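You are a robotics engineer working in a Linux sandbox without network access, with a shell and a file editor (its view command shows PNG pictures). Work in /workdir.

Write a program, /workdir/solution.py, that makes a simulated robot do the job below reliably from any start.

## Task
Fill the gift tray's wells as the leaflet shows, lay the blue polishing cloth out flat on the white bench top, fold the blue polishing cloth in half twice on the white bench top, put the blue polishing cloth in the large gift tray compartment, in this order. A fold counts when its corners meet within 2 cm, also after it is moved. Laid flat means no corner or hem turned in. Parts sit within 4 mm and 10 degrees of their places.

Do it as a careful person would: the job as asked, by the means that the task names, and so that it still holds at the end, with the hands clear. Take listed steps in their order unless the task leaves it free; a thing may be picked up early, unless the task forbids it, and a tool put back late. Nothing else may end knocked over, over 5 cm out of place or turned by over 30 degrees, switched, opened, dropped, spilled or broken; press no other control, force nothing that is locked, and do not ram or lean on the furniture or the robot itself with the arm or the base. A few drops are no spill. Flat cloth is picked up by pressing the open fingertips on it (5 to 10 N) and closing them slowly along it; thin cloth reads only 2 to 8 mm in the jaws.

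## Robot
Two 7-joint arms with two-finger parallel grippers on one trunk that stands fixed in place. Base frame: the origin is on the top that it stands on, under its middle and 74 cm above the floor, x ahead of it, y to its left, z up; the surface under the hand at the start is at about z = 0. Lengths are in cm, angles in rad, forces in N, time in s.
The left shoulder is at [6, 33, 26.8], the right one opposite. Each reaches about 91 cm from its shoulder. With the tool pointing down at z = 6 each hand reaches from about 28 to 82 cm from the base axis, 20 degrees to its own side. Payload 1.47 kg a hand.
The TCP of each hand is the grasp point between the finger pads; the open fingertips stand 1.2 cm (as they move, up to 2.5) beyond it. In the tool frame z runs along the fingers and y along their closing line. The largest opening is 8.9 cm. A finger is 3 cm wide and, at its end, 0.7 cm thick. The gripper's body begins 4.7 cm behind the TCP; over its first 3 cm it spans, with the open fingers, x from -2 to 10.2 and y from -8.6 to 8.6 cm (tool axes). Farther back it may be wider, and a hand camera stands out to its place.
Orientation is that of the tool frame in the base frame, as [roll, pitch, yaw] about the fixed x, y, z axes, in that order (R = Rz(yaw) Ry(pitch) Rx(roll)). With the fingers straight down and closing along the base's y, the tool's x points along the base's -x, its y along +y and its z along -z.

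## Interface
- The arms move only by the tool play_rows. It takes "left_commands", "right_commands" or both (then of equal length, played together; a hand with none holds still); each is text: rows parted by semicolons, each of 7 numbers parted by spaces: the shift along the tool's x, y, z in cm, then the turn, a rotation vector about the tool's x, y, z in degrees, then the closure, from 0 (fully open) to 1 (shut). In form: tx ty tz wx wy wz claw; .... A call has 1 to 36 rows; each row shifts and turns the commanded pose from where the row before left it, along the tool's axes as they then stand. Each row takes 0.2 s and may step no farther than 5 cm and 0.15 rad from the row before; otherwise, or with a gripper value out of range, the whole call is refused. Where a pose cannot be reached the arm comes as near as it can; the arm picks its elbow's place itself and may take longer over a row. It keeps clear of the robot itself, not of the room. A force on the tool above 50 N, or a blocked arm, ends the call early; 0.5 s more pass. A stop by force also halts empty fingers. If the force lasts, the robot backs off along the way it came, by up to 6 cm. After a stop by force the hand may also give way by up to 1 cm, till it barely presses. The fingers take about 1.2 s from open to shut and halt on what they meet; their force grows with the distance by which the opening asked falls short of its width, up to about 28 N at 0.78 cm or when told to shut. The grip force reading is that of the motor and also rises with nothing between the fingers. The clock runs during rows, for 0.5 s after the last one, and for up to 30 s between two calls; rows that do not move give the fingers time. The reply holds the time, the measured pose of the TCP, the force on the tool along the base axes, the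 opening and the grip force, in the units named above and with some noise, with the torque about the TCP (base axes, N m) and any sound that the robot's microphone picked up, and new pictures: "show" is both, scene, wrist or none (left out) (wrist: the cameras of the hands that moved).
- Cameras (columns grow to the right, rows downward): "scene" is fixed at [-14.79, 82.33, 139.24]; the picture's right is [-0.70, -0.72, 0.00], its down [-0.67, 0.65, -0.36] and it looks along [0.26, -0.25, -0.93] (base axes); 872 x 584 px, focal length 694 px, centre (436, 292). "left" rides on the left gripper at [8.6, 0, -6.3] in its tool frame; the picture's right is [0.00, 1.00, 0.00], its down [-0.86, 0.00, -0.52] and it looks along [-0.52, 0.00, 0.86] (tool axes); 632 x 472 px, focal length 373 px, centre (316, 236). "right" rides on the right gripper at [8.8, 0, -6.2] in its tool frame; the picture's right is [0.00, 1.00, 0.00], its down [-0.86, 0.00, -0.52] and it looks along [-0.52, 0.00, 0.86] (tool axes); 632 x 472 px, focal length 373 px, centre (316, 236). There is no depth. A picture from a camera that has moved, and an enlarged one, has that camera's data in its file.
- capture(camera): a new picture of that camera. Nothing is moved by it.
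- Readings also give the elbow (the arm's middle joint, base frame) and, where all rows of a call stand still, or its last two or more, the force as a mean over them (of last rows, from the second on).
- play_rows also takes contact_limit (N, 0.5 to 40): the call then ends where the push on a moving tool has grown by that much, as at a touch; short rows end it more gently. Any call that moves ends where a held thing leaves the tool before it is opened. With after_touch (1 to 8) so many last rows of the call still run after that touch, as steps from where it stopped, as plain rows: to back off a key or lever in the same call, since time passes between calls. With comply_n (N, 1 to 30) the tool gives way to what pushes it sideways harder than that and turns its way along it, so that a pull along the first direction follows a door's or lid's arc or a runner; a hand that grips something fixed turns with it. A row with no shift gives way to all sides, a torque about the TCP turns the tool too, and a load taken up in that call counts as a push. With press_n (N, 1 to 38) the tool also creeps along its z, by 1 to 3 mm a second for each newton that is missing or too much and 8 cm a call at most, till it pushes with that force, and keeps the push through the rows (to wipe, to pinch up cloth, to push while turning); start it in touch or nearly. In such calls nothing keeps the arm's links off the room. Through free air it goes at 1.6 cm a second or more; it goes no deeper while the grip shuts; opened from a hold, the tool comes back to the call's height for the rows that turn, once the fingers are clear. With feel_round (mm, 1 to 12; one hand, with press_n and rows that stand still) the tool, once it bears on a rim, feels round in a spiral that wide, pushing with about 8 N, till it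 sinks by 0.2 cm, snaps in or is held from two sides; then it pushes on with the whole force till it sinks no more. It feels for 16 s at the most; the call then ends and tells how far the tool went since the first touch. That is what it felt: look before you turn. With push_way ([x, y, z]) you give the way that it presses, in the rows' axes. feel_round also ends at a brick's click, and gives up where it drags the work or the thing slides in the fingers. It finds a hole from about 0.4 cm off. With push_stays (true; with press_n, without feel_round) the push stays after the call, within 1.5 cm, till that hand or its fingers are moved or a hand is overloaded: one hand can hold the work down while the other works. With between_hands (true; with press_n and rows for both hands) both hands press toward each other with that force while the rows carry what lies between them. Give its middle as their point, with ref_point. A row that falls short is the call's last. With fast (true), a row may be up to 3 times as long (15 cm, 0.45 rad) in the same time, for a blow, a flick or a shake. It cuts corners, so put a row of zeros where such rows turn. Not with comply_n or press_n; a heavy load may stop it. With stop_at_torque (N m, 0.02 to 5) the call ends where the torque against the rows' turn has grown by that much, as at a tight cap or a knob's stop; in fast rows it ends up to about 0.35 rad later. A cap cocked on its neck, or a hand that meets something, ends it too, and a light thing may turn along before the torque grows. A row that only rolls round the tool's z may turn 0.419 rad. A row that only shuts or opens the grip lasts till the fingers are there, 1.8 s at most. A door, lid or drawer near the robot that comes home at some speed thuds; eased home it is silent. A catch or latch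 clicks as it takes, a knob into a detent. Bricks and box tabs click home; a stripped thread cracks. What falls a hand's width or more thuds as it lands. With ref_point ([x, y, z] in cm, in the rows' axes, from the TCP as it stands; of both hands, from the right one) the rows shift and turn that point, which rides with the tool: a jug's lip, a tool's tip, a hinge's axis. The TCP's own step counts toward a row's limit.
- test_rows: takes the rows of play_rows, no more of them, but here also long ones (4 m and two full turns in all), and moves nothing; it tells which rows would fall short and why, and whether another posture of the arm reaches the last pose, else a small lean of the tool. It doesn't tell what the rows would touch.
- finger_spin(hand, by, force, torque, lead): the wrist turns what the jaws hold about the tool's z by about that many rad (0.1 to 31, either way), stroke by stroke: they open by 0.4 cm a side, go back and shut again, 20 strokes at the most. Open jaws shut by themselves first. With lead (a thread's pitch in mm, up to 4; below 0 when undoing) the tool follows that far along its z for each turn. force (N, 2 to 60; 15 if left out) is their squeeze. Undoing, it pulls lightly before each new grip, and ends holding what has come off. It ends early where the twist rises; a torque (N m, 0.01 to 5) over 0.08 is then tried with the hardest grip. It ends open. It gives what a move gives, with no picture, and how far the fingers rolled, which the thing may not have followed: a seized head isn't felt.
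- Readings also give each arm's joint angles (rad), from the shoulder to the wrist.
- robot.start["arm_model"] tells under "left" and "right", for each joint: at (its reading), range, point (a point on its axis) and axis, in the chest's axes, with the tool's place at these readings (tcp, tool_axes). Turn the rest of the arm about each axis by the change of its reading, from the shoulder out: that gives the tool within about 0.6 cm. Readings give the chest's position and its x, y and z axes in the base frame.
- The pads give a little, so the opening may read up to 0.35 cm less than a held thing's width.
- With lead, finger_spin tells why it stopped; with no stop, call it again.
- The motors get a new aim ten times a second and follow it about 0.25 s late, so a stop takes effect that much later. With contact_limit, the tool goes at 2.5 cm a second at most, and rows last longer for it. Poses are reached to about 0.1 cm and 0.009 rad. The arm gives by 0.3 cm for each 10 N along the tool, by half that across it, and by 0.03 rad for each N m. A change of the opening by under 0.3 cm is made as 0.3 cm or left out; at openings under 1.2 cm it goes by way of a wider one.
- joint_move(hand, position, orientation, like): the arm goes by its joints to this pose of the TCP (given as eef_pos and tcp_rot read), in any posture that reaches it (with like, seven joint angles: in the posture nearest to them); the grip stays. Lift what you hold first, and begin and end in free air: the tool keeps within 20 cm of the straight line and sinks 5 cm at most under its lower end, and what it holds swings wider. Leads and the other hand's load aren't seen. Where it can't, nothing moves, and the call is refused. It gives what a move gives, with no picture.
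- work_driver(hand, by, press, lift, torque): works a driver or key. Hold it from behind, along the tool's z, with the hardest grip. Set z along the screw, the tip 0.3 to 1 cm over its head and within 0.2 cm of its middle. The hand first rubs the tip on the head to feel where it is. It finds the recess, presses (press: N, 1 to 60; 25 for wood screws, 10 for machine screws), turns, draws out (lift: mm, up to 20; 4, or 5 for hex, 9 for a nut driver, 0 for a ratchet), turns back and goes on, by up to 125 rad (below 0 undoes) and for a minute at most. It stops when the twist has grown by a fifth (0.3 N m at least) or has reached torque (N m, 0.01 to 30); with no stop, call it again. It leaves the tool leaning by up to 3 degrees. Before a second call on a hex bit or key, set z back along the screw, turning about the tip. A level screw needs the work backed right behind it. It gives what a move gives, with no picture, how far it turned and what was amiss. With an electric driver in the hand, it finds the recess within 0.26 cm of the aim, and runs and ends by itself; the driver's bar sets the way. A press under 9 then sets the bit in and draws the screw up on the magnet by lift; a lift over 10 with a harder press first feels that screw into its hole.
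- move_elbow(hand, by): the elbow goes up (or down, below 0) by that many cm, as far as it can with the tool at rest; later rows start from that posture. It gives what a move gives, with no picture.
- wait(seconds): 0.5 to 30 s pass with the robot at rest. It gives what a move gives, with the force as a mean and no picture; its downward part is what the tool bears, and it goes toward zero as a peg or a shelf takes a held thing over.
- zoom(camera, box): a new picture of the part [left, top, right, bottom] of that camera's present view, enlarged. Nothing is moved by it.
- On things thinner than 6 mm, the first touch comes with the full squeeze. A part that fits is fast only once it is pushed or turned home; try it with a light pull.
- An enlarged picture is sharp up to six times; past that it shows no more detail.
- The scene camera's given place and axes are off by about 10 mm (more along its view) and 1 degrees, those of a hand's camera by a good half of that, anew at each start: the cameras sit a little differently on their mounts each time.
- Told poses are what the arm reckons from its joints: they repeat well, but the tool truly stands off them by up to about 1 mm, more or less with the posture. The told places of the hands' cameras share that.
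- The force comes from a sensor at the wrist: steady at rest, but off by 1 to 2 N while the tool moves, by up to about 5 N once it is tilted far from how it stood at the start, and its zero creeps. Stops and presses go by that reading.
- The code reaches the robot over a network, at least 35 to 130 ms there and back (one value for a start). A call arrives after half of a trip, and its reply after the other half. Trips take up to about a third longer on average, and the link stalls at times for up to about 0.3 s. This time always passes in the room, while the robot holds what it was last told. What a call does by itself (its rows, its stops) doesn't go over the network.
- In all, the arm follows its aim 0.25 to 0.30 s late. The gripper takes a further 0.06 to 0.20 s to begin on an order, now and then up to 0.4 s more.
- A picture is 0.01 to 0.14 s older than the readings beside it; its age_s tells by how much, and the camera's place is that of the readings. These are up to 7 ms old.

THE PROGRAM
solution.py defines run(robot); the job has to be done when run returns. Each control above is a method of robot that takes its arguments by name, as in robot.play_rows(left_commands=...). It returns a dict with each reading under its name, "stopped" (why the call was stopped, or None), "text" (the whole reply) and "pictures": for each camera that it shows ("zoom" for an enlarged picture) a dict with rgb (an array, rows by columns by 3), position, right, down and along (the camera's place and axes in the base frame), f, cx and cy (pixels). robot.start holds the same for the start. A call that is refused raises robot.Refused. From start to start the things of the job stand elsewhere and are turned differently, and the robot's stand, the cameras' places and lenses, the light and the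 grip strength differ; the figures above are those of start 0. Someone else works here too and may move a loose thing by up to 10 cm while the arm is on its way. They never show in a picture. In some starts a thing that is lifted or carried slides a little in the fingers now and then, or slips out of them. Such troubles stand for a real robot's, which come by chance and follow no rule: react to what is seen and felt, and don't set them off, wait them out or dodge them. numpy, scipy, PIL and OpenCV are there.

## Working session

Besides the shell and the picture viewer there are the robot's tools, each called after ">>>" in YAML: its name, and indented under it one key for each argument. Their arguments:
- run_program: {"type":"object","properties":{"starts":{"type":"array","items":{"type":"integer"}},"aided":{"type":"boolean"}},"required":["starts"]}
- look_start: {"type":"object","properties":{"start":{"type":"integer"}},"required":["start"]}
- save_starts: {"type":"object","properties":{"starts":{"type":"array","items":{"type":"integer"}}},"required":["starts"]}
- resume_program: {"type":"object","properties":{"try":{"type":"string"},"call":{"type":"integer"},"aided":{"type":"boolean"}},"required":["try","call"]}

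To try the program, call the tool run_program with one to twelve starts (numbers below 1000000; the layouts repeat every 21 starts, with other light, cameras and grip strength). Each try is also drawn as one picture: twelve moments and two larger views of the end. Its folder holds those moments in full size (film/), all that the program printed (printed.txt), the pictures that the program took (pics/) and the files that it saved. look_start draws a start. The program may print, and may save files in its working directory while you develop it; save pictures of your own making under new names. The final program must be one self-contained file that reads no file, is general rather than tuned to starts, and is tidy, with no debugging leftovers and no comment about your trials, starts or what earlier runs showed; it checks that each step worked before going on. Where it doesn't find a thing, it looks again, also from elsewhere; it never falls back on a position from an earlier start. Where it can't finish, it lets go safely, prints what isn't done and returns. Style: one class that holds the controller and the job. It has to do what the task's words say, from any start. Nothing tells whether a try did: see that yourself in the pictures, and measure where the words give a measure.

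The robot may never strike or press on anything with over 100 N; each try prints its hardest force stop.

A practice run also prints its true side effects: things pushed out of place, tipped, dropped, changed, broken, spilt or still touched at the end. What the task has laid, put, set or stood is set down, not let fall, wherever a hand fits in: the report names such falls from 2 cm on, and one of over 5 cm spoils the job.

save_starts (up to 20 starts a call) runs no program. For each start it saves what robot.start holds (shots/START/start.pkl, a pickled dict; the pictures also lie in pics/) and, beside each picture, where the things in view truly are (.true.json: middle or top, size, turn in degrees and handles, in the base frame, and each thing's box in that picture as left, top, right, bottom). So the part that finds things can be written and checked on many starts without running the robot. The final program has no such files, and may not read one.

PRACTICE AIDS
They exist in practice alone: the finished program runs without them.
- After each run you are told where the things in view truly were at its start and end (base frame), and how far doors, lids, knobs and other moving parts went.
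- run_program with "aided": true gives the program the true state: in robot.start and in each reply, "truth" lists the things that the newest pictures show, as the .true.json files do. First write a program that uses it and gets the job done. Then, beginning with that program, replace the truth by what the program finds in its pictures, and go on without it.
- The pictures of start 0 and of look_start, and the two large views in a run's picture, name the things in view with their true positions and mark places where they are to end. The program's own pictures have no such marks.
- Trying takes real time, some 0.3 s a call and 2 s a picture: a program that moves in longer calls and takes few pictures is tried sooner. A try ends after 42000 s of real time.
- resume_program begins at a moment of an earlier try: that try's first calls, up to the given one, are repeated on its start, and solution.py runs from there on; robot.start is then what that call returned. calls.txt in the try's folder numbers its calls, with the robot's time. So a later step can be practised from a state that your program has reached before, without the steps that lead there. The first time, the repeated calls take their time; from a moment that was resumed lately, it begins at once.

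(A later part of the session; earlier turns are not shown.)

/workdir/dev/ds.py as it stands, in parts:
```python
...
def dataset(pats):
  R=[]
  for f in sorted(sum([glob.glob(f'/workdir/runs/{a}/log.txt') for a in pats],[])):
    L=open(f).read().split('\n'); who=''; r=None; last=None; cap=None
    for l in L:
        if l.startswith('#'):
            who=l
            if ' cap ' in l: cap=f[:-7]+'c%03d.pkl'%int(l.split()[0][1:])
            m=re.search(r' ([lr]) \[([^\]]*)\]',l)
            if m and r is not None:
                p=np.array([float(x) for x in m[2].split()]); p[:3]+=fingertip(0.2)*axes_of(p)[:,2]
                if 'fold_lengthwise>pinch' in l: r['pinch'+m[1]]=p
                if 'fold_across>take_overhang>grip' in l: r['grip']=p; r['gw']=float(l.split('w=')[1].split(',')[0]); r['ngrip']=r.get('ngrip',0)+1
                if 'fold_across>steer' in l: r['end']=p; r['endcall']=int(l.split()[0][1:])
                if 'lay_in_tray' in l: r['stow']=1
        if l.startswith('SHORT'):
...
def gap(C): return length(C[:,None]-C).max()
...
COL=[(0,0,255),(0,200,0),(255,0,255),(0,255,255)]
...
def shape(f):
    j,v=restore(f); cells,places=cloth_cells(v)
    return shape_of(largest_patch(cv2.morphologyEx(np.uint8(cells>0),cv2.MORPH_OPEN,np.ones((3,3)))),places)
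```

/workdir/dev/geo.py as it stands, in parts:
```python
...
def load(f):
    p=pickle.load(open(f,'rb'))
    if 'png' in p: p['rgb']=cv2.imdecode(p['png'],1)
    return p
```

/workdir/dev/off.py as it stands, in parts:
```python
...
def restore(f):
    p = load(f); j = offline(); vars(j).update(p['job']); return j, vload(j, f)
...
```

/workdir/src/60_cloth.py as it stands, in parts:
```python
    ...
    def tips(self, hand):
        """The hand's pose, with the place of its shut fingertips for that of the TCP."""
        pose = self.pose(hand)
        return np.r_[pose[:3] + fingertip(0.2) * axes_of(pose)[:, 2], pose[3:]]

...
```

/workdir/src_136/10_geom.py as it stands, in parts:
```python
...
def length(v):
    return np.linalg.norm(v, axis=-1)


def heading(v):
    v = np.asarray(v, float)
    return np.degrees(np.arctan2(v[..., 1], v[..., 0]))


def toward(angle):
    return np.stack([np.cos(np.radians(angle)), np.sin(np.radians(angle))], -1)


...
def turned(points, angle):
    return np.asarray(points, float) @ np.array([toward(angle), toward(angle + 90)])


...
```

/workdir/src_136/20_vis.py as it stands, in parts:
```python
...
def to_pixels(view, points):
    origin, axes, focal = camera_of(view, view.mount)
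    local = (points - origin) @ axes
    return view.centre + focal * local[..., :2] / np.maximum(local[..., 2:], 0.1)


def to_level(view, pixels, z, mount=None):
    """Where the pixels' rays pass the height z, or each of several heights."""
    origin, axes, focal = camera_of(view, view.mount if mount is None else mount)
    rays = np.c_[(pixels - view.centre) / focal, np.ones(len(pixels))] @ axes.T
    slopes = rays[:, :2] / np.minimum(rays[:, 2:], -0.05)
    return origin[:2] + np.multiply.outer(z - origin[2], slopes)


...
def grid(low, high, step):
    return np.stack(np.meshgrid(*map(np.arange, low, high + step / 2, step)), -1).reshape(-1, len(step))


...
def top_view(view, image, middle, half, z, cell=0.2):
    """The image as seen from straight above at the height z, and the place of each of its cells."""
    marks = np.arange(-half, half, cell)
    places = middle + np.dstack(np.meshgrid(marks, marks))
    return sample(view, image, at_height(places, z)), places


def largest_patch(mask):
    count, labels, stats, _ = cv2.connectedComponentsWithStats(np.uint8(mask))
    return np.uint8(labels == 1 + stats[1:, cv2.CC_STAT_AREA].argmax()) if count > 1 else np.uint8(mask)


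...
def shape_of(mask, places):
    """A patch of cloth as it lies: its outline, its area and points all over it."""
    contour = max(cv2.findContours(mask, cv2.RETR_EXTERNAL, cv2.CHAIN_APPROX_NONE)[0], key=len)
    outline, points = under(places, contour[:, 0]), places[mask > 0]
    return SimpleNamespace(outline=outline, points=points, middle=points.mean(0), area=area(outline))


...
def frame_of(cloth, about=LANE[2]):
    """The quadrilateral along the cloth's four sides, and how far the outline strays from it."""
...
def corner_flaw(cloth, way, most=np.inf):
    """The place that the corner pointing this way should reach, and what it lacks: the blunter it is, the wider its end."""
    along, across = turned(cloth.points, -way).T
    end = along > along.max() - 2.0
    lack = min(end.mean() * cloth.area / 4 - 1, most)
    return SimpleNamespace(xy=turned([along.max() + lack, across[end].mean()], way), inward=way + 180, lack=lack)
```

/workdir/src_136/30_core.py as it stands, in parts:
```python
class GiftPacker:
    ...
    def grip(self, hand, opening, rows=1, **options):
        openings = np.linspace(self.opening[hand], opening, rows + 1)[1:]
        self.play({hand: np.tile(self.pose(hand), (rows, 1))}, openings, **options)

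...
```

View /workdir/tmp/a.png

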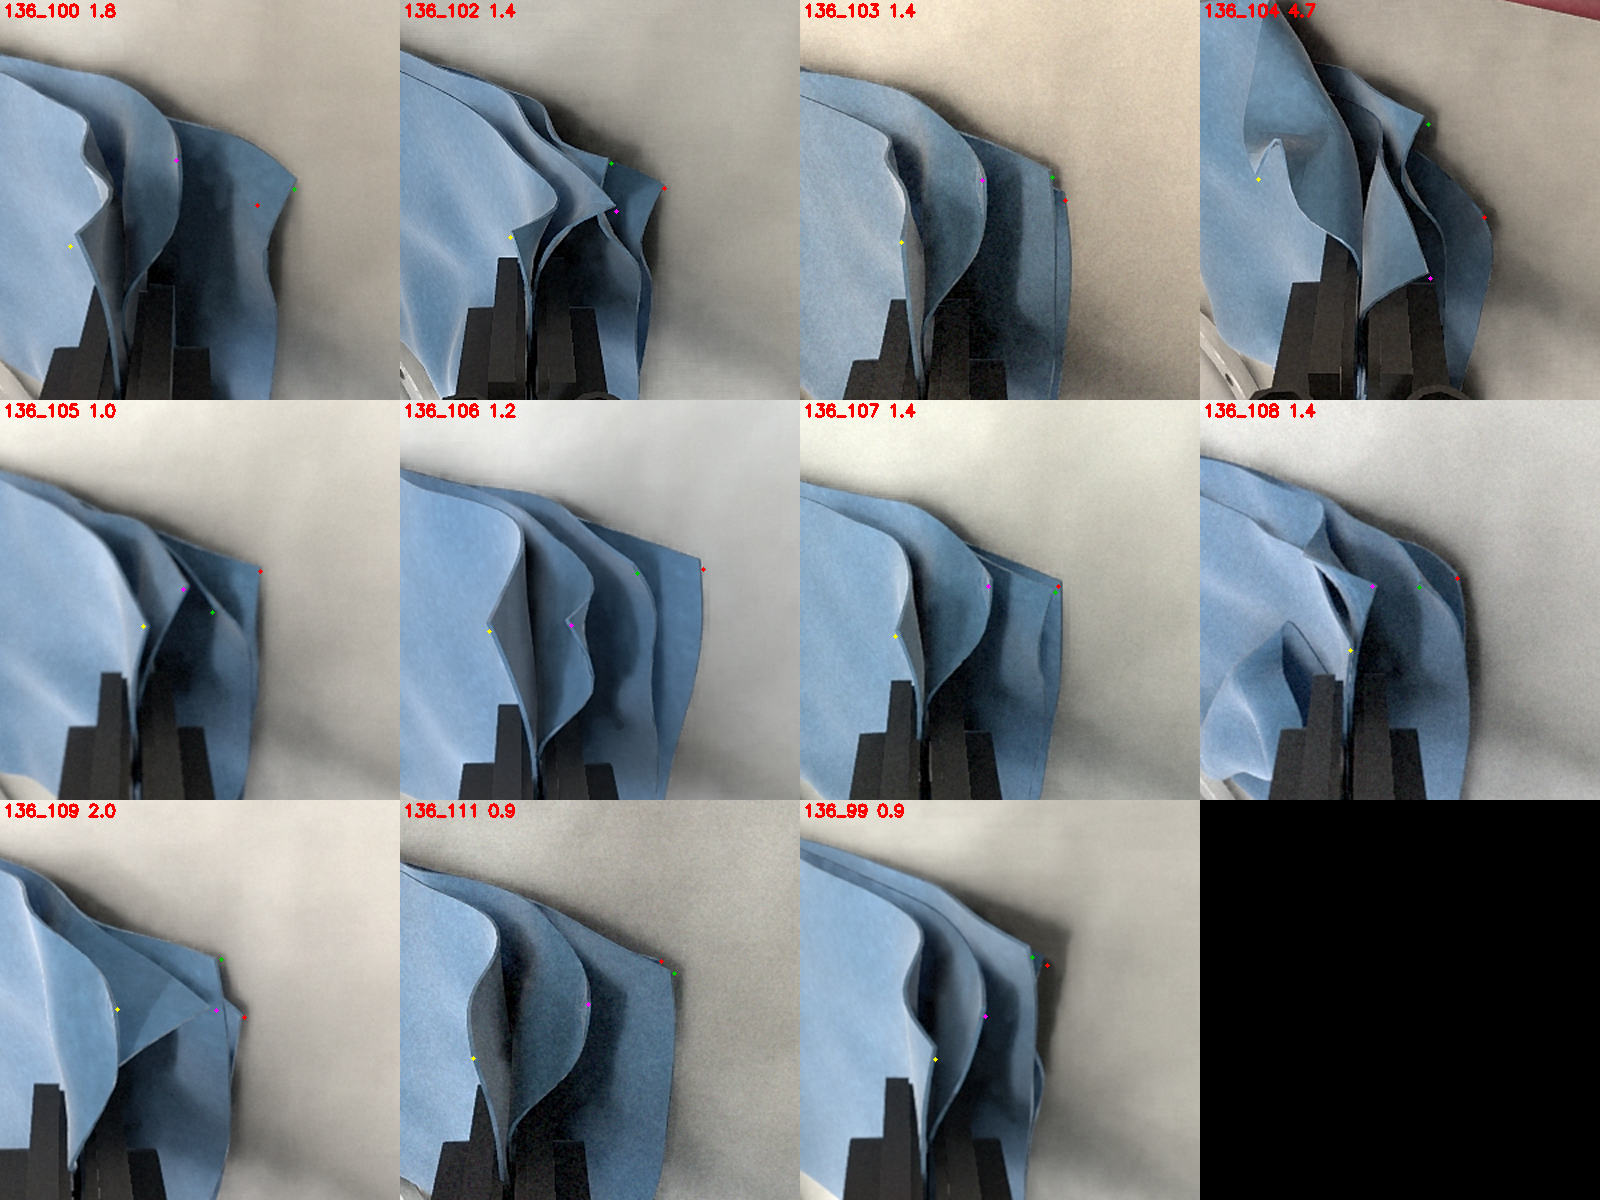

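```bash
cd /workdir; cat > tmp/t28.py <<'E'
exec(open('/workdir/dev/ds.py').read())
np.set_printoptions(precision=1,floatmode='fixed',sign=' ')
import os
R=[r for r in dataset(['09[6-9]_*','1*']) if hasattr(r,'bench') and hasattr(r,'edge1') and hasattr(r,'strip')]
out=[]
for r in R:
    try:
        S={k:shape(getattr(r,k+'_f')) for k in ('strip','edge1','bench','edge2','tray') if hasattr(r,k)}
    except Exception as e: continue
    r.S=S; out.append(r)
pickle.dump(out,open('tmp/folds.pkl','wb'))
print(len(out))
E
python3 tmp/t28.py; cat > tmp/t29.py <<'E'
exec(open('/workdir/dev/ds.py').read())
np.set_printoptions(precision=1,floatmode='fixed',sign=' ')
R=pickle.load(open('tmp/folds.pkl','rb'))
def notch(c,way,a=30):
    p=[c.outline[(c.outline@toward(way+s)).argmax()] for s in (-a,a)]; return length(p[0]-p[1])
R.sort(key=lambda r:gap(r.bench))
for r in R:
    f=frame_of(r.S['strip'],-114); b=frame_of(r.S['bench'],0)
    e=frame_of(r.S['edge2'],103) if 'edge2' in r.S else None
    print(f'{r.name:8}{r.par} g1 {length(r.strip[0]-r.strip[1]):.1f} {length(r.strip[2]-r.strip[3]):.1f} G {gap(r.bench):.1f}', '%.1f'%gap(r.tray) if hasattr(r,'tray') else '  -', '| strip',f.sides-28.7/np.array([2,1,2,1]),'s%.1f N %.1f %.1f'%(f.stray,notch(r.S['strip'],f.heading+45),notch(r.S['strip'],f.heading+135)),'| pk',b.sides-14.35,'s%.1f N %.1f'%(b.stray,notch(r.S['bench'],b.heading+45)))
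E
python3 tmp/t29.py
```

```text
52
105_80  shsh g1 1.4 1.2 G 0.7 1.1 | strip [-0.0  0.4  0.4  0.7] s1.0 N 0.6 1.5 | pk [-0.0  0.4  0.4  0.1] s0.5 N 0.6
096_56  hshs g1 0.9 1.4 G 0.9 1.1 | strip [-0.1  0.9 -0.2 -0.1] s0.6 N 1.5 1.0 | pk [-0.1  0.1  0.6 -0.1] s0.4 N 1.0
117_87  shsh g1 0.1 0.9 G 0.9 1.6 | strip [ 0.3  1.2  0.3 -0.0] s0.5 N 2.0 0.6 | pk [ 0.4  0.6  0.4  0.1] s0.6 N 0.9
136_111 shsh g1 0.8 1.4 G 0.9 1.0 | strip [-0.1  0.5  0.3  0.5] s0.6 N 1.4 0.4 | pk [ 0.3  0.4  0.2  0.1] s0.6 N 0.2
136_99  shsh g1 1.9 0.6 G 0.9 0.7 | strip [-0.6  0.1  0.5  0.7] s0.9 N 0.7 1.6 | pk [ 0.0  0.5  0.5  0.1] s0.5 N 1.4
105_76  shsh g1 1.0 1.7 G 0.9 1.3 | strip [ 0.3  0.8  0.2  0.7] s1.1 N 0.4 2.2 | pk [ 0.6  0.8  0.4  0.2] s0.8 N 0.3
100_74  hshs g1 0.6 1.0 G 1.0 1.5 | strip [ 0.2  0.8  0.1 -0.1] s0.5 N 0.6 1.4 | pk [ 0.1  0.6  0.2  0.4] s0.6 N 1.5
132_97  shsh g1 0.3 1.3 G 1.0 1.2 | strip [ 0.2  1.1  0.1 -0.1] s0.6 N 0.8 0.6 | pk [ 0.0  0.7  0.5  0.1] s0.6 N 0.7
136_105 shsh g1 1.2 1.2 G 1.0 0.9 | strip [ 0.2  0.8  0.1  0.5] s0.8 N 0.9 0.8 | pk [ 0.3  0.3  0.4  0.1] s0.6 N 0.0
105_75  hshs g1 0.6 1.5 G 1.1 1.6 | strip [-0.1  0.9  0.1  0.0] s0.5 N 0.5 1.5 | pk [-0.1 -0.0  0.5  0.1] s0.5 N 1.0
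105_84  shsh g1 1.0 1.5 G 1.2 1.5 | strip [-0.1  0.8  0.2  0.2] s0.7 N 1.1 1.6 | pk [ 0.4  0.5  0.2  0.1] s0.6 N 1.2
136_106 shsh g1 1.2 0.7 G 1.2 1.1 | strip [-0.1  0.7  0.1 -0.0] s0.5 N 2.0 0.4 | pk [ 0.0  0.4  0.1 -0.0] s0.5 N 1.1
105_86  shsh g1 1.7 1.0 G 1.2 1.7 | strip [-0.1  0.8  0.3  0.7] s0.6 N 0.5 1.8 | pk [ 0.4  0.2  0.2  0.3] s0.6 N 0.5
105_79  shsh g1 1.6 1.2 G 1.2 1.5 | strip [-0.2  0.5  0.4  0.8] s0.8 N 0.4 1.8 | pk [ 0.3  0.3  0.3  0.5] s0.6 N 0.3
117_92  shsh g1 0.6 1.5 G 1.3 1.4 | strip [ 0.1  0.2 -0.3  0.1] s0.7 N 1.2 0.8 | pk [ 0.6  0.3  0.2  0.3] s0.9 N 1.1
100_71  shsh g1 0.8 1.5 G 1.3 1.8 | strip [-0.3  0.4  0.3  0.6] s1.2 N 2.1 1.5 | pk [ 0.5  0.8 -0.1 -0.4] s0.9 N 2.1
136_108 shsh g1 1.1 1.3 G 1.4 1.5 | strip [ 0.2  0.8  0.2  0.2] s1.4 N 1.3 1.7 | pk [ 0.3  0.5  0.6  0.1] s0.3 N 0.4
136_102 hshs g1 2.0 1.8 G 1.4 1.7 | strip [-0.1  0.3 -0.0  0.3] s1.1 N 0.5 2.1 | pk [ 0.7  0.3  0.7 -0.0] s0.4 N 0.6
136_103 shsh g1 0.8 1.2 G 1.4 1.9 | strip [ 0.3  0.5 -0.1 -0.1] s0.6 N 0.6 1.6 | pk [ 1.1  0.5 -0.2 -0.1] s0.7 N 1.8
131_97  shsh g1 0.7 1.7 G 1.4 2.0 | strip [ 0.1  0.8 -0.0  0.7] s0.8 N 0.6 2.5 | pk [ 0.6  0.8  0.4  0.2] s0.9 N 1.3
136_107 shsh g1 0.2 1.3 G 1.4 2.1 | strip [ 0.1  0.6  0.0  0.1] s0.8 N 1.9 1.7 | pk [ 0.6  0.5  0.1 -0.1] s0.7 N 1.4
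096_51  shsh g1 1.6 2.5 G 1.4 1.8 | strip [-0.5  0.2  0.4  1.2] s1.3 N 2.1 1.4 | pk [ 0.3  0.6  0.2  0.4] s0.6 N 0.9
105_81  shsh g1 1.2 1.6 G 1.5 2.1 | strip [-0.0  0.7  0.4  0.3] s1.0 N 1.9 1.7 | pk [ 0.2  0.1  0.2  0.4] s0.8 N 1.4
100_70  hshs g1 2.0 0.7 G 1.5 1.9 | strip [ 0.4  1.2 -0.3  0.3] s1.1 N 4.2 1.3 | pk [ 0.2  0.2  0.7  0.3] s0.8 N 1.5
133_90  hshs g1 1.4 0.7 G 1.5 2.4 | strip [-0.3  0.3 -0.1  0.2] s0.3 N 0.8 0.7 | pk [ 0.1 -0.0  0.5  0.4] s0.6 N 1.2
117_94  shsh g1 0.7 1.9 G 1.5 1.2 | strip [-0.1  0.9  0.2  0.4] s1.2 N 1.3 2.5 | pk [-0.1  0.4  0.4  0.6] s0.7 N 1.6
100_68  shsh g1 2.2 1.4 G 1.6 1.5 | strip [ 0.2 -0.2 -0.1  0.5] s1.4 N 1.1 0.7 | pk [ 0.7  0.6  0.2  0.1] s0.7 N 0.3
105_85  shsh g1 1.2 1.7 G 1.6 2.6 | strip [-0.5  0.4  0.2  0.3] s0.9 N 1.1 2.0 | pk [ 0.7  0.6 -0.0  0.2] s0.9 N 2.1
096_59  hshs g1 1.4 1.8 G 1.6 1.3 | strip [ 0.2  0.6  0.1  0.4] s0.7 N 1.2 0.8 | pk [-0.0  0.3  0.4  0.6] s0.6 N 0.0
117_92  hshs g1 0.5 1.6 G 1.7   - | strip [ 0.2  0.4  0.1  0.7] s1.0 N 1.0 2.9 | pk [ 0.3  0.2  0.3  0.5] s1.0 N 2.1
100_64  shsh g1 1.8 0.6 G 1.7 1.8 | strip [-0.3  0.7  0.3 -0.0] s0.5 N 0.5 0.5 | pk [-0.3  0.5  0.6  0.2] s0.5 N 0.4
100_63  hshs g1 0.9 1.6 G 1.7 2.4 | strip [ 0.3  0.8  0.1  0.7] s0.7 N 1.3 0.8 | pk [ 0.5  0.3  0.3 -0.0] s0.6 N 0.4
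117_98  shsh g1 1.2 2.2 G 1.7 2.7 | strip [-0.2  0.5  0.2  0.9] s0.9 N 1.6 2.2 | pk [ 0.1  0.5  0.4  0.2] s0.7 N 1.1
136_100 shsh g1 1.4 1.9 G 1.8 2.0 | strip [-0.3  0.8  0.2  0.1] s0.7 N 1.6 2.2 | pk [ 1.2  0.6 -0.1 -0.0] s0.7 N 1.9
100_69  hshs g1 1.7 0.4 G 1.8 1.4 | strip [ 0.3  0.2 -0.1  0.8] s0.9 N 1.7 2.3 | pk [ 0.3  0.4  0.1  0.7] s1.0 N 1.7
117_95  shsh g1 0.8 1.1 G 1.9 2.3 | strip [-0.1  0.5  0.2  1.2] s1.3 N 1.0 2.3 | pk [ 0.2  0.6  0.6  0.3] s0.8 N 1.7
117_89  shsh g1 1.4 1.2 G 1.9 1.6 | strip [-0.1  0.3  0.3  0.8] s1.0 N 0.5 2.0 | pk [ 0.4 -0.7  0.4  0.8] s0.9 N 0.9
100_66  hshs g1 1.2 1.9 G 1.9 1.6 | strip [ 0.1  0.7  0.2  0.9] s1.0 N 3.1 2.1 | pk [ 0.3  0.0  0.6  0.4] s0.7 N 1.1
105_82  shsh g1 1.0 2.1 G 2.0 1.5 | strip [-0.2  0.7  0.4  0.8] s1.0 N 0.7 2.4 | pk [ 0.7 -0.7  0.5  0.9] s1.2 N 2.0
136_109 hshs g1 1.0 1.8 G 2.0 2.3 | strip [ 0.1  0.7 -0.1  0.2] s0.8 N 1.4 0.8 | pk [ 1.0  0.5  0.2 -0.0] s0.5 N 0.2
100_73  shsh g1 2.4 1.6 G 2.0 2.2 | strip [ 0.2  0.9  0.1  0.1] s0.7 N 1.3 0.4 | pk [ 0.3  0.8  0.3  0.1] s0.7 N 0.2
117_93  hshs g1 1.2 1.9 G 2.3 1.7 | strip [ 0.1  0.6 -0.1  0.8] s0.4 N 2.0 0.5 | pk [-0.1  0.3  0.4  0.8] s0.6 N 1.0
134_90  hshs g1 1.2 2.2 G 2.4 2.3 | strip [ 0.2  0.2 -0.3  0.2] s0.5 N 0.9 0.4 | pk [-0.1  0.2  0.3  0.0] s0.5 N 1.5
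117_97  shsh g1 1.2 2.8 G 2.5 1.4 | strip [-0.0  0.9  0.0  1.5] s2.1 N 1.0 3.6 | pk [ 0.4  0.6  0.5  0.3] s0.9 N 1.0
117_88  hshs g1 0.8 1.7 G 2.8 2.2 | strip [ 0.1  0.9  0.3  0.1] s0.4 N 0.6 0.6 | pk [ 0.2  0.1  0.7  0.5] s1.0 N 2.1
117_90  hshs g1 2.0 0.9 G 2.8 3.5 | strip [-0.1  0.2 -0.0  0.3] s1.2 N 2.1 0.4 | pk [ 0.7  0.1 -0.2  0.5] s1.3 N 2.7
117_91  shsh g1 0.5 2.2 G 2.8 1.8 | strip [ 0.0  0.4  0.2  1.4] s1.2 N 1.5 2.7 | pk [ 0.1  0.0  1.0  0.6] s1.4 N 2.7
096_61  shsh g1 1.7 1.9 G 2.9 23.8 | strip [-0.1  0.5  0.1  1.6] s1.6 N 0.4 2.5 | pk [ 0.5  0.4  0.2  0.6] s0.9 N 2.6
100_65  shsh g1 2.5 1.7 G 2.9 2.9 | strip [-0.3  0.9  0.3  0.4] s0.8 N 3.5 0.6 | pk [ 0.7  0.6  0.5  0.2] s0.9 N 0.2
136_104 hshs g1 2.4 4.2 G 4.7 13.6 | strip [-0.0  0.2 -0.4  1.2] s1.8 N 2.9 7.4 | pk [-0.2  0.5  2.0  1.8] s1.6 N 7.9
100_67  shsh g1 2.5 4.6 G 5.1 4.9 | strip [-0.5  1.6  0.9  0.0] s1.8 N 2.6 5.0 | pk [ 1.6  0.7  0.5  1.4] s1.5 N 4.3
100_72  hshs g1 5.9 1.8 G 6.2 3.9 | strip [-0.7  0.6  0.4  0.6] s0.7 N 1.6 1.0 | pk [-0.2 -0.3  0.1  0.7] s0.6 N 1.1
```

```bash
cd /workdir; cat dev/sz.py; cat > tmp/t30.py <<'E'
exec(open('/workdir/dev/ds.py').read())
np.set_printoptions(precision=1,floatmode='fixed',sign=' ')
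R=pickle.load(open('tmp/folds.pkl','rb'))
R=[r for r in R if hasattr(r,'tray') and gap(r.tray)<3 and r.name[:3] in ('136','131','132','133','134')]
def loc(r,k):
    C=getattr(r,k); c=r.S[k]; d=heading(C[:,:2].mean(0)-c.middle); f=frame_of(c,d-45)
    return np.c_[turned(C[:,:2]-C[:,:2].mean(0),-f.heading),C[:,2]-C[:,2].min()]
A={k:np.array([loc(r,k) for r in R]) for k in ('bench','edge2','tray')}
for r,a in zip(R,A['tray']): print(f'{r.name:8}{r.par}',*a,'%.1f 2D %.1f'%(gap(a),gap(a[:,:2])))
for par in ('shsh','hshs'):
  m=np.array([r.par==par for r in R])
  for k,a in A.items(): print(par,k,'mean',*a[m].mean(0),'sd',*a[m].std(0))
d=A['edge2']-A['bench']; print('turn',*d.mean(0),'sd',*d.std(0))
d=A['tray']-A['edge2']; print('stow',*d.mean(0),'sd',*d.std(0))
d=A['tray']-A['bench']; print('both',*d.mean(0),'sd',*d.std(0))
print(load(R[0].tray_f)['truth'] and [t for t in load(R[0].tray_f)['truth'] if 'cloth' in t['name']])
E
python3 tmp/t30.py
```

```text
exec(open('/workdir/dev/ds.py').read())
np.set_printoptions(precision=1,floatmode='fixed',sign=' ')
# RUNS...: corners in the compartment's frame during the stow
for f in sorted(sum([glob.glob(f'/workdir/runs/{a}/log.txt') for a in sys.argv[2:]],[])):
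    s=f.split('start')[-1][:-8]; l=[l for l in open(f if sys.argv[1]=='-' else f'/workdir/runs/{sys.argv[1]}_start{s}/log.txt') if l.startswith('SHORT')]
    if not l: continue
    order=[int(x) for x in re.findall(r'c(\d)',l[-1])]; order=[order[i] for i in (2,1,0,3)]
    tr=pickle.load(open(max(glob.glob(f[:-7]+'c*.pkl'),key=lambda p:int(p.split('/c')[-1][:-4])),'rb'))['job']['tray']; print(f.split('/')[-2],''.join('hs'[i%2] for i in order))
    for l in open(f):
        if l.startswith('#'):
            who=l.split()[-1] if ' cap ' in l else l.split()[3]
            m=re.search(r' l \[([^\]]*)\]',l)
            if m: p=np.array([float(x) for x in m[1].split()]); p[:3]+=fingertip(0.2)*axes_of(p)[:,2]
        if l.startswith(('FAIL','MARGIN','NOTE')) or l.startswith('    !!') and sys.argv[1]!='-': print(l[:200].rstrip())
        if l.startswith('CLOTH'):
            C=np.array(json.loads(l[6:].split(' open')[0]))[order]
            if gap(C)>9 or 'take_overhang' in who: continue
            if C[:,2].mean()<9 and length(C[:,:2].mean(0)-tr[:2])<13:
                D=turned(C[:,:2]-tr[:2],-tr[2])-COMPARTMENT; h=turned(p[:2]-tr[:2],-tr[2])-COMPARTMENT
                print('  u',D[:,0],'v',D[:,1],'z',C[:,2],'G %.1f'%gap(C),np.r_[h,p[2]] if p[2]<20 else '')
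            elif 'slide_to' in who or 'see_folded' in who: D=C[:,:2]-C[:,:2].mean(0); print(' bu',D[:,0],'v',D[:,1],'z',C[:,2],'G %.1f'%gap(C))
131_97  shsh [ 0.0 -0.3  0.0] [ 0.6 -0.6  0.0] [-0.1  0.5  0.0] [-0.5  0.4  1.3] 2.0 2D 1.5
132_97  shsh [ 0.3  0.1  0.0] [ 0.4 -0.1  0.1] [-0.3  0.1  0.1] [-0.4 -0.1  0.9] 1.2 2D 0.8
133_90  hshs [ 0.2 -0.9  0.0] [ 0.5 -0.3  0.0] [ 0.3  0.2  0.9] [-1.0  1.0  0.9] 2.4 2D 2.3
134_90  hshs [ 0.5 -0.1  0.0] [ 0.2  0.6  0.1] [ 0.5  0.3  1.3] [-1.2 -0.7  1.4] 2.3 2D 2.0
136_100 shsh [ 0.3 -0.9  0.0] [ 0.9 -0.3  0.0] [-0.9  0.6  0.5] [-0.2  0.6  0.8] 2.0 2D 2.0
136_102 hshs [ 0.5 -0.5  0.0] [ 0.2  0.2  0.0] [ 0.1  0.3  0.7] [-0.7  0.0  1.1] 1.7 2D 1.3
136_103 shsh [ 0.6 -0.6  0.0] [ 0.5 -0.2  0.0] [-0.4  0.4  0.5] [-0.6  0.4  1.0] 1.9 2D 1.7
136_105 shsh [ 0.3 -0.2  0.0] [ 0.0 -0.4  0.1] [ 0.1  0.5  0.1] [-0.4  0.0  0.2] 0.9 2D 0.9
136_106 shsh [ 0.5 -0.0  0.0] [-0.2  0.1  0.1] [-0.0 -0.1  0.6] [-0.2 -0.1  0.9] 1.1 2D 0.7
136_107 shsh [ 0.6 -0.4  0.0] [ 0.5 -0.3  0.1] [-0.3  0.3  0.5] [-0.8  0.4  1.3] 2.1 2D 1.7
136_108 shsh [ 0.0  0.0  0.0] [ 0.3  0.6  0.3] [ 0.1  0.1  0.2] [-0.4 -0.7  0.5] 1.5 2D 1.5
136_109 hshs [ 0.7 -1.0  0.0] [ 0.3 -0.1  0.0] [ 0.0  0.6  0.0] [-1.0  0.5  0.7] 2.3 2D 2.2
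136_111 shsh [-0.1 -0.1  0.0] [ 0.3 -0.0  0.1] [-0.3  0.0  0.6] [ 0.1  0.1  1.0] 1.0 2D 0.6
136_99  shsh [-0.1 -0.1  0.0] [ 0.1  0.3  0.6] [ 0.2 -0.1  0.6] [-0.3 -0.0  0.6] 0.7 2D 0.5
shsh bench mean [-0.0 -0.3  0.0] [ 0.1 -0.0  0.1] [-0.1  0.3  0.4] [ 0.0 -0.0  0.8] sd [ 0.3  0.3  0.0] [ 0.3  0.4  0.2] [ 0.3  0.3  0.2] [ 0.2  0.3  0.3]
shsh edge2 mean [ 0.0 -0.5  0.1] [ 0.2 -0.2  0.3] [-0.1  0.3  0.5] [-0.1  0.4  1.2] sd [ 0.3  0.3  0.3] [ 0.2  0.4  0.3] [ 0.3  0.3  0.3] [ 0.2  0.4  0.4]
shsh tray mean [ 0.3 -0.2  0.0] [ 0.3 -0.1  0.1] [-0.2  0.2  0.4] [-0.4  0.1  0.8] sd [ 0.3  0.3  0.0] [ 0.3  0.3  0.2] [ 0.3  0.2  0.2] [ 0.2  0.4  0.3]
hshs bench mean [ 0.0 -0.4  0.0] [ 0.1  0.4  0.0] [ 0.4  0.2  0.8] [-0.5 -0.2  1.2] sd [ 0.4  0.4  0.0] [ 0.1  0.2  0.1] [ 0.2  0.2  0.5] [ 0.3  0.5  0.3]
hshs edge2 mean [ 0.2 -0.7  0.2] [ 0.1  0.0  0.2] [ 0.4  0.4  1.0] [-0.8  0.3  1.6] sd [ 0.2  0.3  0.2] [ 0.1  0.4  0.1] [ 0.2  0.1  0.6] [ 0.2  0.7  0.3]
hshs tray mean [ 0.5 -0.6  0.0] [ 0.3  0.1  0.0] [ 0.2  0.3  0.7] [-1.0  0.2  1.0] sd [ 0.1  0.3  0.0] [ 0.1  0.3  0.0] [ 0.2  0.2  0.5] [ 0.2  0.6  0.3]
turn [ 0.1 -0.3  0.1] [ 0.1 -0.2  0.1] [ 0.0  0.0  0.1] [-0.2  0.4  0.4] sd [ 0.2  0.1  0.2] [ 0.1  0.2  0.2] [ 0.1  0.2  0.2] [ 0.2  0.2  0.2]
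stow [ 0.2  0.2 -0.1] [ 0.1  0.1 -0.1] [-0.1 -0.1 -0.2] [-0.3 -0.3 -0.4] sd [ 0.1  0.1  0.2] [ 0.1  0.1  0.2] [ 0.1  0.1  0.2] [ 0.1  0.2  0.2]
both [ 0.3 -0.0 -0.0] [ 0.2 -0.1  0.0] [-0.1 -0.0 -0.0] [-0.4  0.2 -0.0] sd [ 0.2  0.1  0.0] [ 0.1  0.2  0.0] [ 0.1  0.2  0.1] [ 0.2  0.2  0.2]
[{'name': 'blue polishing cloth', 'centre': [16.9, 81.7, 0.9], 'corners': [[24.5, 75.1, 1.0], [23.6, 89.5, 2.2], [10.4, 89.8, 0.6], [10.5, 74.4, 0.6]], 'top_z': 2.2, 'own_corners': [[10.9, 74.5, 1.9], [10.5, 74.4, 0.6], [9.7, 75.4, 0.6], [10.3, 75.1, 0.6]], 'lies_open': 0.26}]
```

```bash
cd /workdir; cat > tmp/t31.py <<'E'
exec(open('/workdir/dev/ds.py').read())
np.set_printoptions(precision=2,floatmode='fixed',sign=' ')
R=pickle.load(open('tmp/folds.pkl','rb'))
R=[r for r in R if hasattr(r,'tray') and hasattr(r,'edge2') and gap(r.tray)<3.6 and gap(r.bench)<3 and r.name[:3] >='100']
def loc(r,k):
    C=getattr(r,k); c=r.S[k]; d=heading(C[:,:2].mean(0)-c.middle); f=frame_of(c,d-45)
    return np.c_[turned(C[:,:2]-C[:,:2].mean(0),-f.heading),C[:,2]-C[:,2].min()]
A={k:np.array([loc(r,k) for r in R]) for k in ('bench','edge2','tray')}
def ext(c,a): return c.outline[(c.outline@toward(a)).argmax()]
E={}
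for r in R:
    c=r.S['edge1']; f=frame_of(c,0); st=frame_of(r.S['strip'],-114); lo=r.edge1[:2,:2].mean(0)
    end = f.corners[:2].mean(0) - st.sides[1::2].mean() * toward(f.heading)
    near=c.outline[length(c.outline-f.tips[0])<3]
    r.f=f; r.endp=end
    cand=dict(tip=f.tips[0],corner=f.corners[0],mix=(f.tips[0]+f.corners[0])/2,e30=(ext(c,15)+ext(c,75))/2,e20=(ext(c,25)+ext(c,65))/2,box=near.max(0),flaw=corner_flaw(c,45).xy)
    r.cand=cand
    for k,v in cand.items(): E.setdefault(k,[]).append(v-lo)
for k,v in E.items(): print(k,np.mean(v,0),np.std(v,0))
pair=lambda a:a[:,2:,:2].mean(1)-a[:,:2,:2].mean(1)
new=np.array([r.name[:3]>'130' for r in R])
for k in E:
    T=np.array([r.cand[k]+(r.grip[:2]-[r.endp[0],r.f.tips[3,1]])*[-1,1]-r.end[:2] for r in R])
    p=pair(A['bench'])+T; q=pair(A['tray'])+T
    print(k,'bench',p.mean(0),p.std(0),'tray',q.mean(0),q.std(0),'| new',p[new].mean(0),p[new].std(0),q[new].mean(0),q[new].std(0))
    best=[]
    for b in grid(np.array([-1,-1.2]),np.array([1,1]),np.array([.1,.1])):
        G={}
        for s in A:
            a=A[s].copy(); a[:,2:,:2]+=(T+b)[:,None]; G[s]=np.array([gap(x) for x in a])
        g=np.maximum(G['tray'],G['bench'])
        best.append((np.average(1/(1+np.exp(-(g-2)/.15)),weights=1+2*new),*b,(g<2).mean(),(g[new]<2).mean(),g[new].mean()))
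    print('   ',np.array(min(best)))
E
python3 tmp/t31.py
```

```text
tip [ 0.09  0.08] [ 0.28  0.26]
corner [ 0.44  0.59] [ 0.28  0.30]
mix [ 0.26  0.34] [ 0.25  0.21]
e30 [-0.02 -0.04] [ 0.33  0.24]
e20 [ 0.06  0.03] [ 0.27  0.25]
box [ 0.51  0.48] [ 0.24  0.22]
flaw [ 0.43  0.41] [ 0.23  0.22]
tip bench [ 0.16  0.36] [ 0.45  0.52] tray [ 0.11  0.27] [ 0.70  0.71] | new [ 0.03  0.53] [ 0.36  0.60] [-0.48  0.70] [ 0.40  0.61]
    [ 0.36  0.20 -0.50  0.55  0.79  1.64]
corner bench [ 0.51  0.88] [ 0.47  0.53] tray [ 0.46  0.79] [ 0.76  0.59] | new [ 0.30  1.02] [ 0.32  0.53] [-0.21  1.19] [ 0.39  0.58]
    [ 0.34 -0.00 -0.90  0.59  0.86  1.59]
mix bench [ 0.33  0.62] [ 0.44  0.49] tray [ 0.28  0.53] [ 0.72  0.63] | new [ 0.17  0.77] [ 0.32  0.55] [-0.34  0.94] [ 0.38  0.58]
    [ 0.34  0.10 -0.60  0.59  0.86  1.61]
e30 bench [ 0.05  0.24] [ 0.54  0.49] tray [-0.00  0.15] [ 0.62  0.64] | new [ 0.03  0.36] [ 0.41  0.62] [-0.47  0.54] [ 0.42  0.61]
    [ 0.35  0.40 -0.30  0.57  0.86  1.65]
e20 bench [ 0.14  0.31] [ 0.49  0.50] tray [ 0.09  0.22] [ 0.66  0.65] | new [ 0.02  0.46] [ 0.41  0.57] [-0.49  0.63] [ 0.43  0.58]
    [ 0.35  0.30 -0.40  0.59  0.86  1.63]
box bench [ 0.58  0.76] [ 0.44  0.48] tray [ 0.53  0.67] [ 0.68  0.61] | new [ 0.46  0.92] [ 0.34  0.47] [-0.05  1.09] [ 0.41  0.54]
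    [ 0.32 -0.20 -0.70  0.61  0.86  1.58]
flaw bench [ 0.50  0.69] [ 0.44  0.48] tray [ 0.45  0.60] [ 0.67  0.60] | new [ 0.39  0.81] [ 0.33  0.50] [-0.12  0.99] [ 0.41  0.53]
    [ 0.33 -0.10 -0.60  0.59  0.79  1.57]
```

```bash
cd /workdir; cat > tmp/t32.py <<'E'
exec(open('/workdir/dev/ds.py').read())
np.set_printoptions(precision=1,floatmode='fixed',sign=' ')
R=[r for r in dataset(['136_*']) if hasattr(r,'bench')]
ims=[]
for r in R:
    d=r.bench_f[:-8]; L=[l for l in open(d+'log.txt') if ' cap ' in l and 'closeup' in l]
    n=max(int(l.split()[0][1:]) for l in L if int(l.split()[0][1:])<int(r.bench_f[-7:-4]))
    j,v=restore(d+'c%03d.pkl'%n)
    xy=r.bench[:,:2].mean(0)-1
    cells,places=top_view(v,np.dstack([v.blue*v.clear,v.light]),xy,3.5,0.5,0.05)
    mask=np.uint8(cells[...,0]>0.15)
    sh=cv2.GaussianBlur(np.log(cells[...,1]+0.05),(0,0),1.0)
    gy,gx=np.gradient(sh); g=np.maximum(-cv2.blur(gx,(1,9)),-cv2.blur(gy,(9,1)))
    smooth=mask&(g<0.008)
    top=largest_patch(cv2.morphologyEx(smooth,cv2.MORPH_OPEN,np.ones((21,21))))
    c=shape_of(largest_patch(mask),places); t=shape_of(top,places)
    ext=lambda c,a:c.outline[(c.outline@toward(a)).argmax()]
    P=np.array([ext(t,45),ext(c,15),ext(c,45),ext(c,75)])
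    print(r.name,v.origin-[*xy+1,0],'noise %.4f'%np.percentile(g[top>0],90),P[0]-r.bench[3,:2],'est %.1f true2D %.1f 3D %.1f final %.1f'%(gap(P),gap(r.bench[:,:2]),gap(r.bench),gap(r.tray)))
    im=np.dstack([np.clip(g/0.03,0,1)*255*mask+0*top,np.clip(g/0.03,0,1)*195*mask+60*top,255*(1-smooth)*0.6]).astype(np.uint8)
    im=cv2.resize(im,(400,400),interpolation=cv2.INTER_NEAREST)
    for q,col in [*zip(to_level(v,to_pixels(v,r.bench),0.5),COL),*[(p,(255,255,255)) for p in P]]: cv2.circle(im,tuple(((q-xy+3.5)*400/7).astype(int)),3,col,-1)
    im=im[::-1].copy(); cv2.putText(im,r.name,(3,16),0,.5,(255,255,255)); ims.append(im)
ims+= [0*ims[0]]*(12-len(ims))
cv2.imwrite('/workdir/tmp/a.png',np.vstack([np.hstack(ims[i:i+4]) for i in (0,4,8)]))
E
python3 tmp/t32.py
```

```text
136_100 [-1.4  6.5 17.3] noise 0.0047 [-0.1 -0.6] est 1.5 true2D 1.7 3D 1.8 final 2.0
136_102 [-1.5  7.0 17.2] noise 0.0050 [-0.4 -2.3] est 3.4 true2D 0.9 3D 1.4 final 1.7
136_103 [-1.4  7.0 17.3] noise 0.0048 [-0.0 -0.7] est 1.4 true2D 1.3 3D 1.4 final 1.9
136_104 [-0.9  7.3 17.2] noise 0.0047 [-1.7 -1.5] est 6.0 true2D 4.2 3D 4.7 final 13.6
136_105 [-1.8  7.0 17.2] noise 0.0051 [-0.8 -0.1] est 1.3 true2D 1.0 3D 1.0 final 0.9
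136_106 [-1.4  7.1 17.3] noise 0.0050 [-0.1 -0.6] est 1.2 true2D 0.8 3D 1.2 final 1.1
136_107 [-1.6  6.6 17.2] noise 0.0043 [ 0.0 -3.1] est 3.8 true2D 1.4 3D 1.4 final 2.1
136_108 [-1.3  7.4 17.2] noise 0.0047 [-2.9 -0.4] est 3.4 true2D 1.3 3D 1.4 final 1.5
136_109 [-1.3  6.8 17.3] noise 0.0047 [ 0.5 -2.6] est 2.7 true2D 1.8 3D 2.0 final 2.3
136_111 [-1.7  6.6 17.2] noise 0.0041 [-1.0 -4.1] est 4.2 true2D 0.7 3D 0.9 final 1.0
136_99 [-2.1  6.3 17.2] noise 0.0048 [ 0.0 -1.1] est 2.0 true2D 0.9 3D 0.9 final 0.7
```

View /workdir/tmp/a.png

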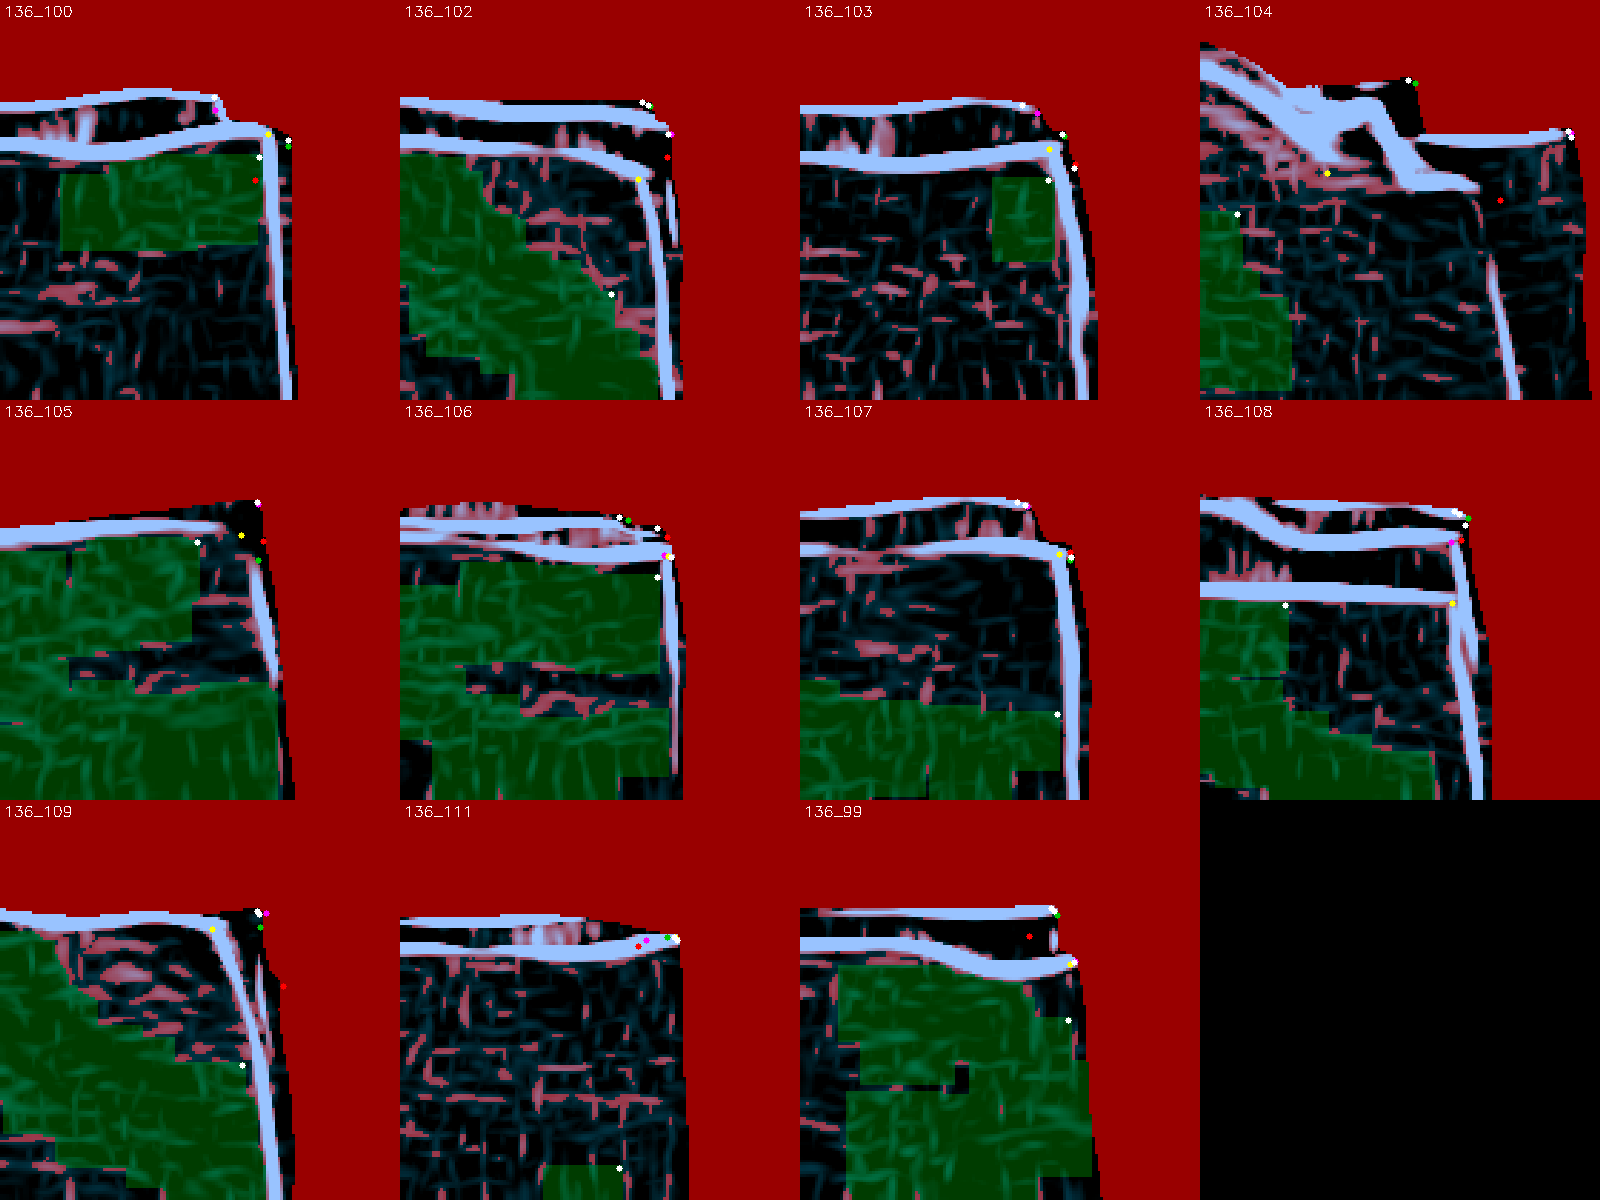

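```bash
cd /workdir; sed -i 's/g<0.008/g<0.021/; s/np.ones((21,21))/np.ones((9,9))/; s/g\/0.03/g\/0.06/g' tmp/t32.py; python3 tmp/t32.py
```

```text
136_100 [-1.4  6.5 17.3] noise 0.0069 [-0.1 -0.3] est 1.5 true2D 1.7 3D 1.8 final 2.0
136_102 [-1.5  7.0 17.2] noise 0.0079 [-0.1 -0.4] est 1.4 true2D 0.9 3D 1.4 final 1.7
136_103 [-1.4  7.0 17.3] noise 0.0083 [-0.1 -0.4] est 1.4 true2D 1.3 3D 1.4 final 1.9
136_104 [-0.9  7.3 17.2] noise 0.0083 [ 4.1 -0.2] est 3.1 true2D 4.2 3D 4.7 final 13.6
136_105 [-1.8  7.0 17.2] noise 0.0065 [ 0.2  0.6] est 0.0 true2D 1.0 3D 1.0 final 0.9
136_106 [-1.4  7.1 17.3] noise 0.0067 [-0.1 -0.4] est 1.1 true2D 0.8 3D 1.2 final 1.1
136_107 [-1.6  6.6 17.2] noise 0.0079 [-0.4  0.4] est 1.3 true2D 1.4 3D 1.4 final 2.1
136_108 [-1.3  7.4 17.2] noise 0.0065 [-0.1 -0.4] est 1.7 true2D 1.3 3D 1.4 final 1.5
136_109 [-1.3  6.8 17.3] noise 0.0082 [-0.1 -0.3] est 1.0 true2D 1.8 3D 2.0 final 2.3
136_111 [-1.7  6.6 17.2] noise 0.0082 [ 0.0 -0.4] est 0.3 true2D 0.7 3D 0.9 final 1.0
136_99 [-2.1  6.3 17.2] noise 0.0060 [ 0.2 -0.4] est 1.3 true2D 0.9 3D 0.9 final 0.7
```

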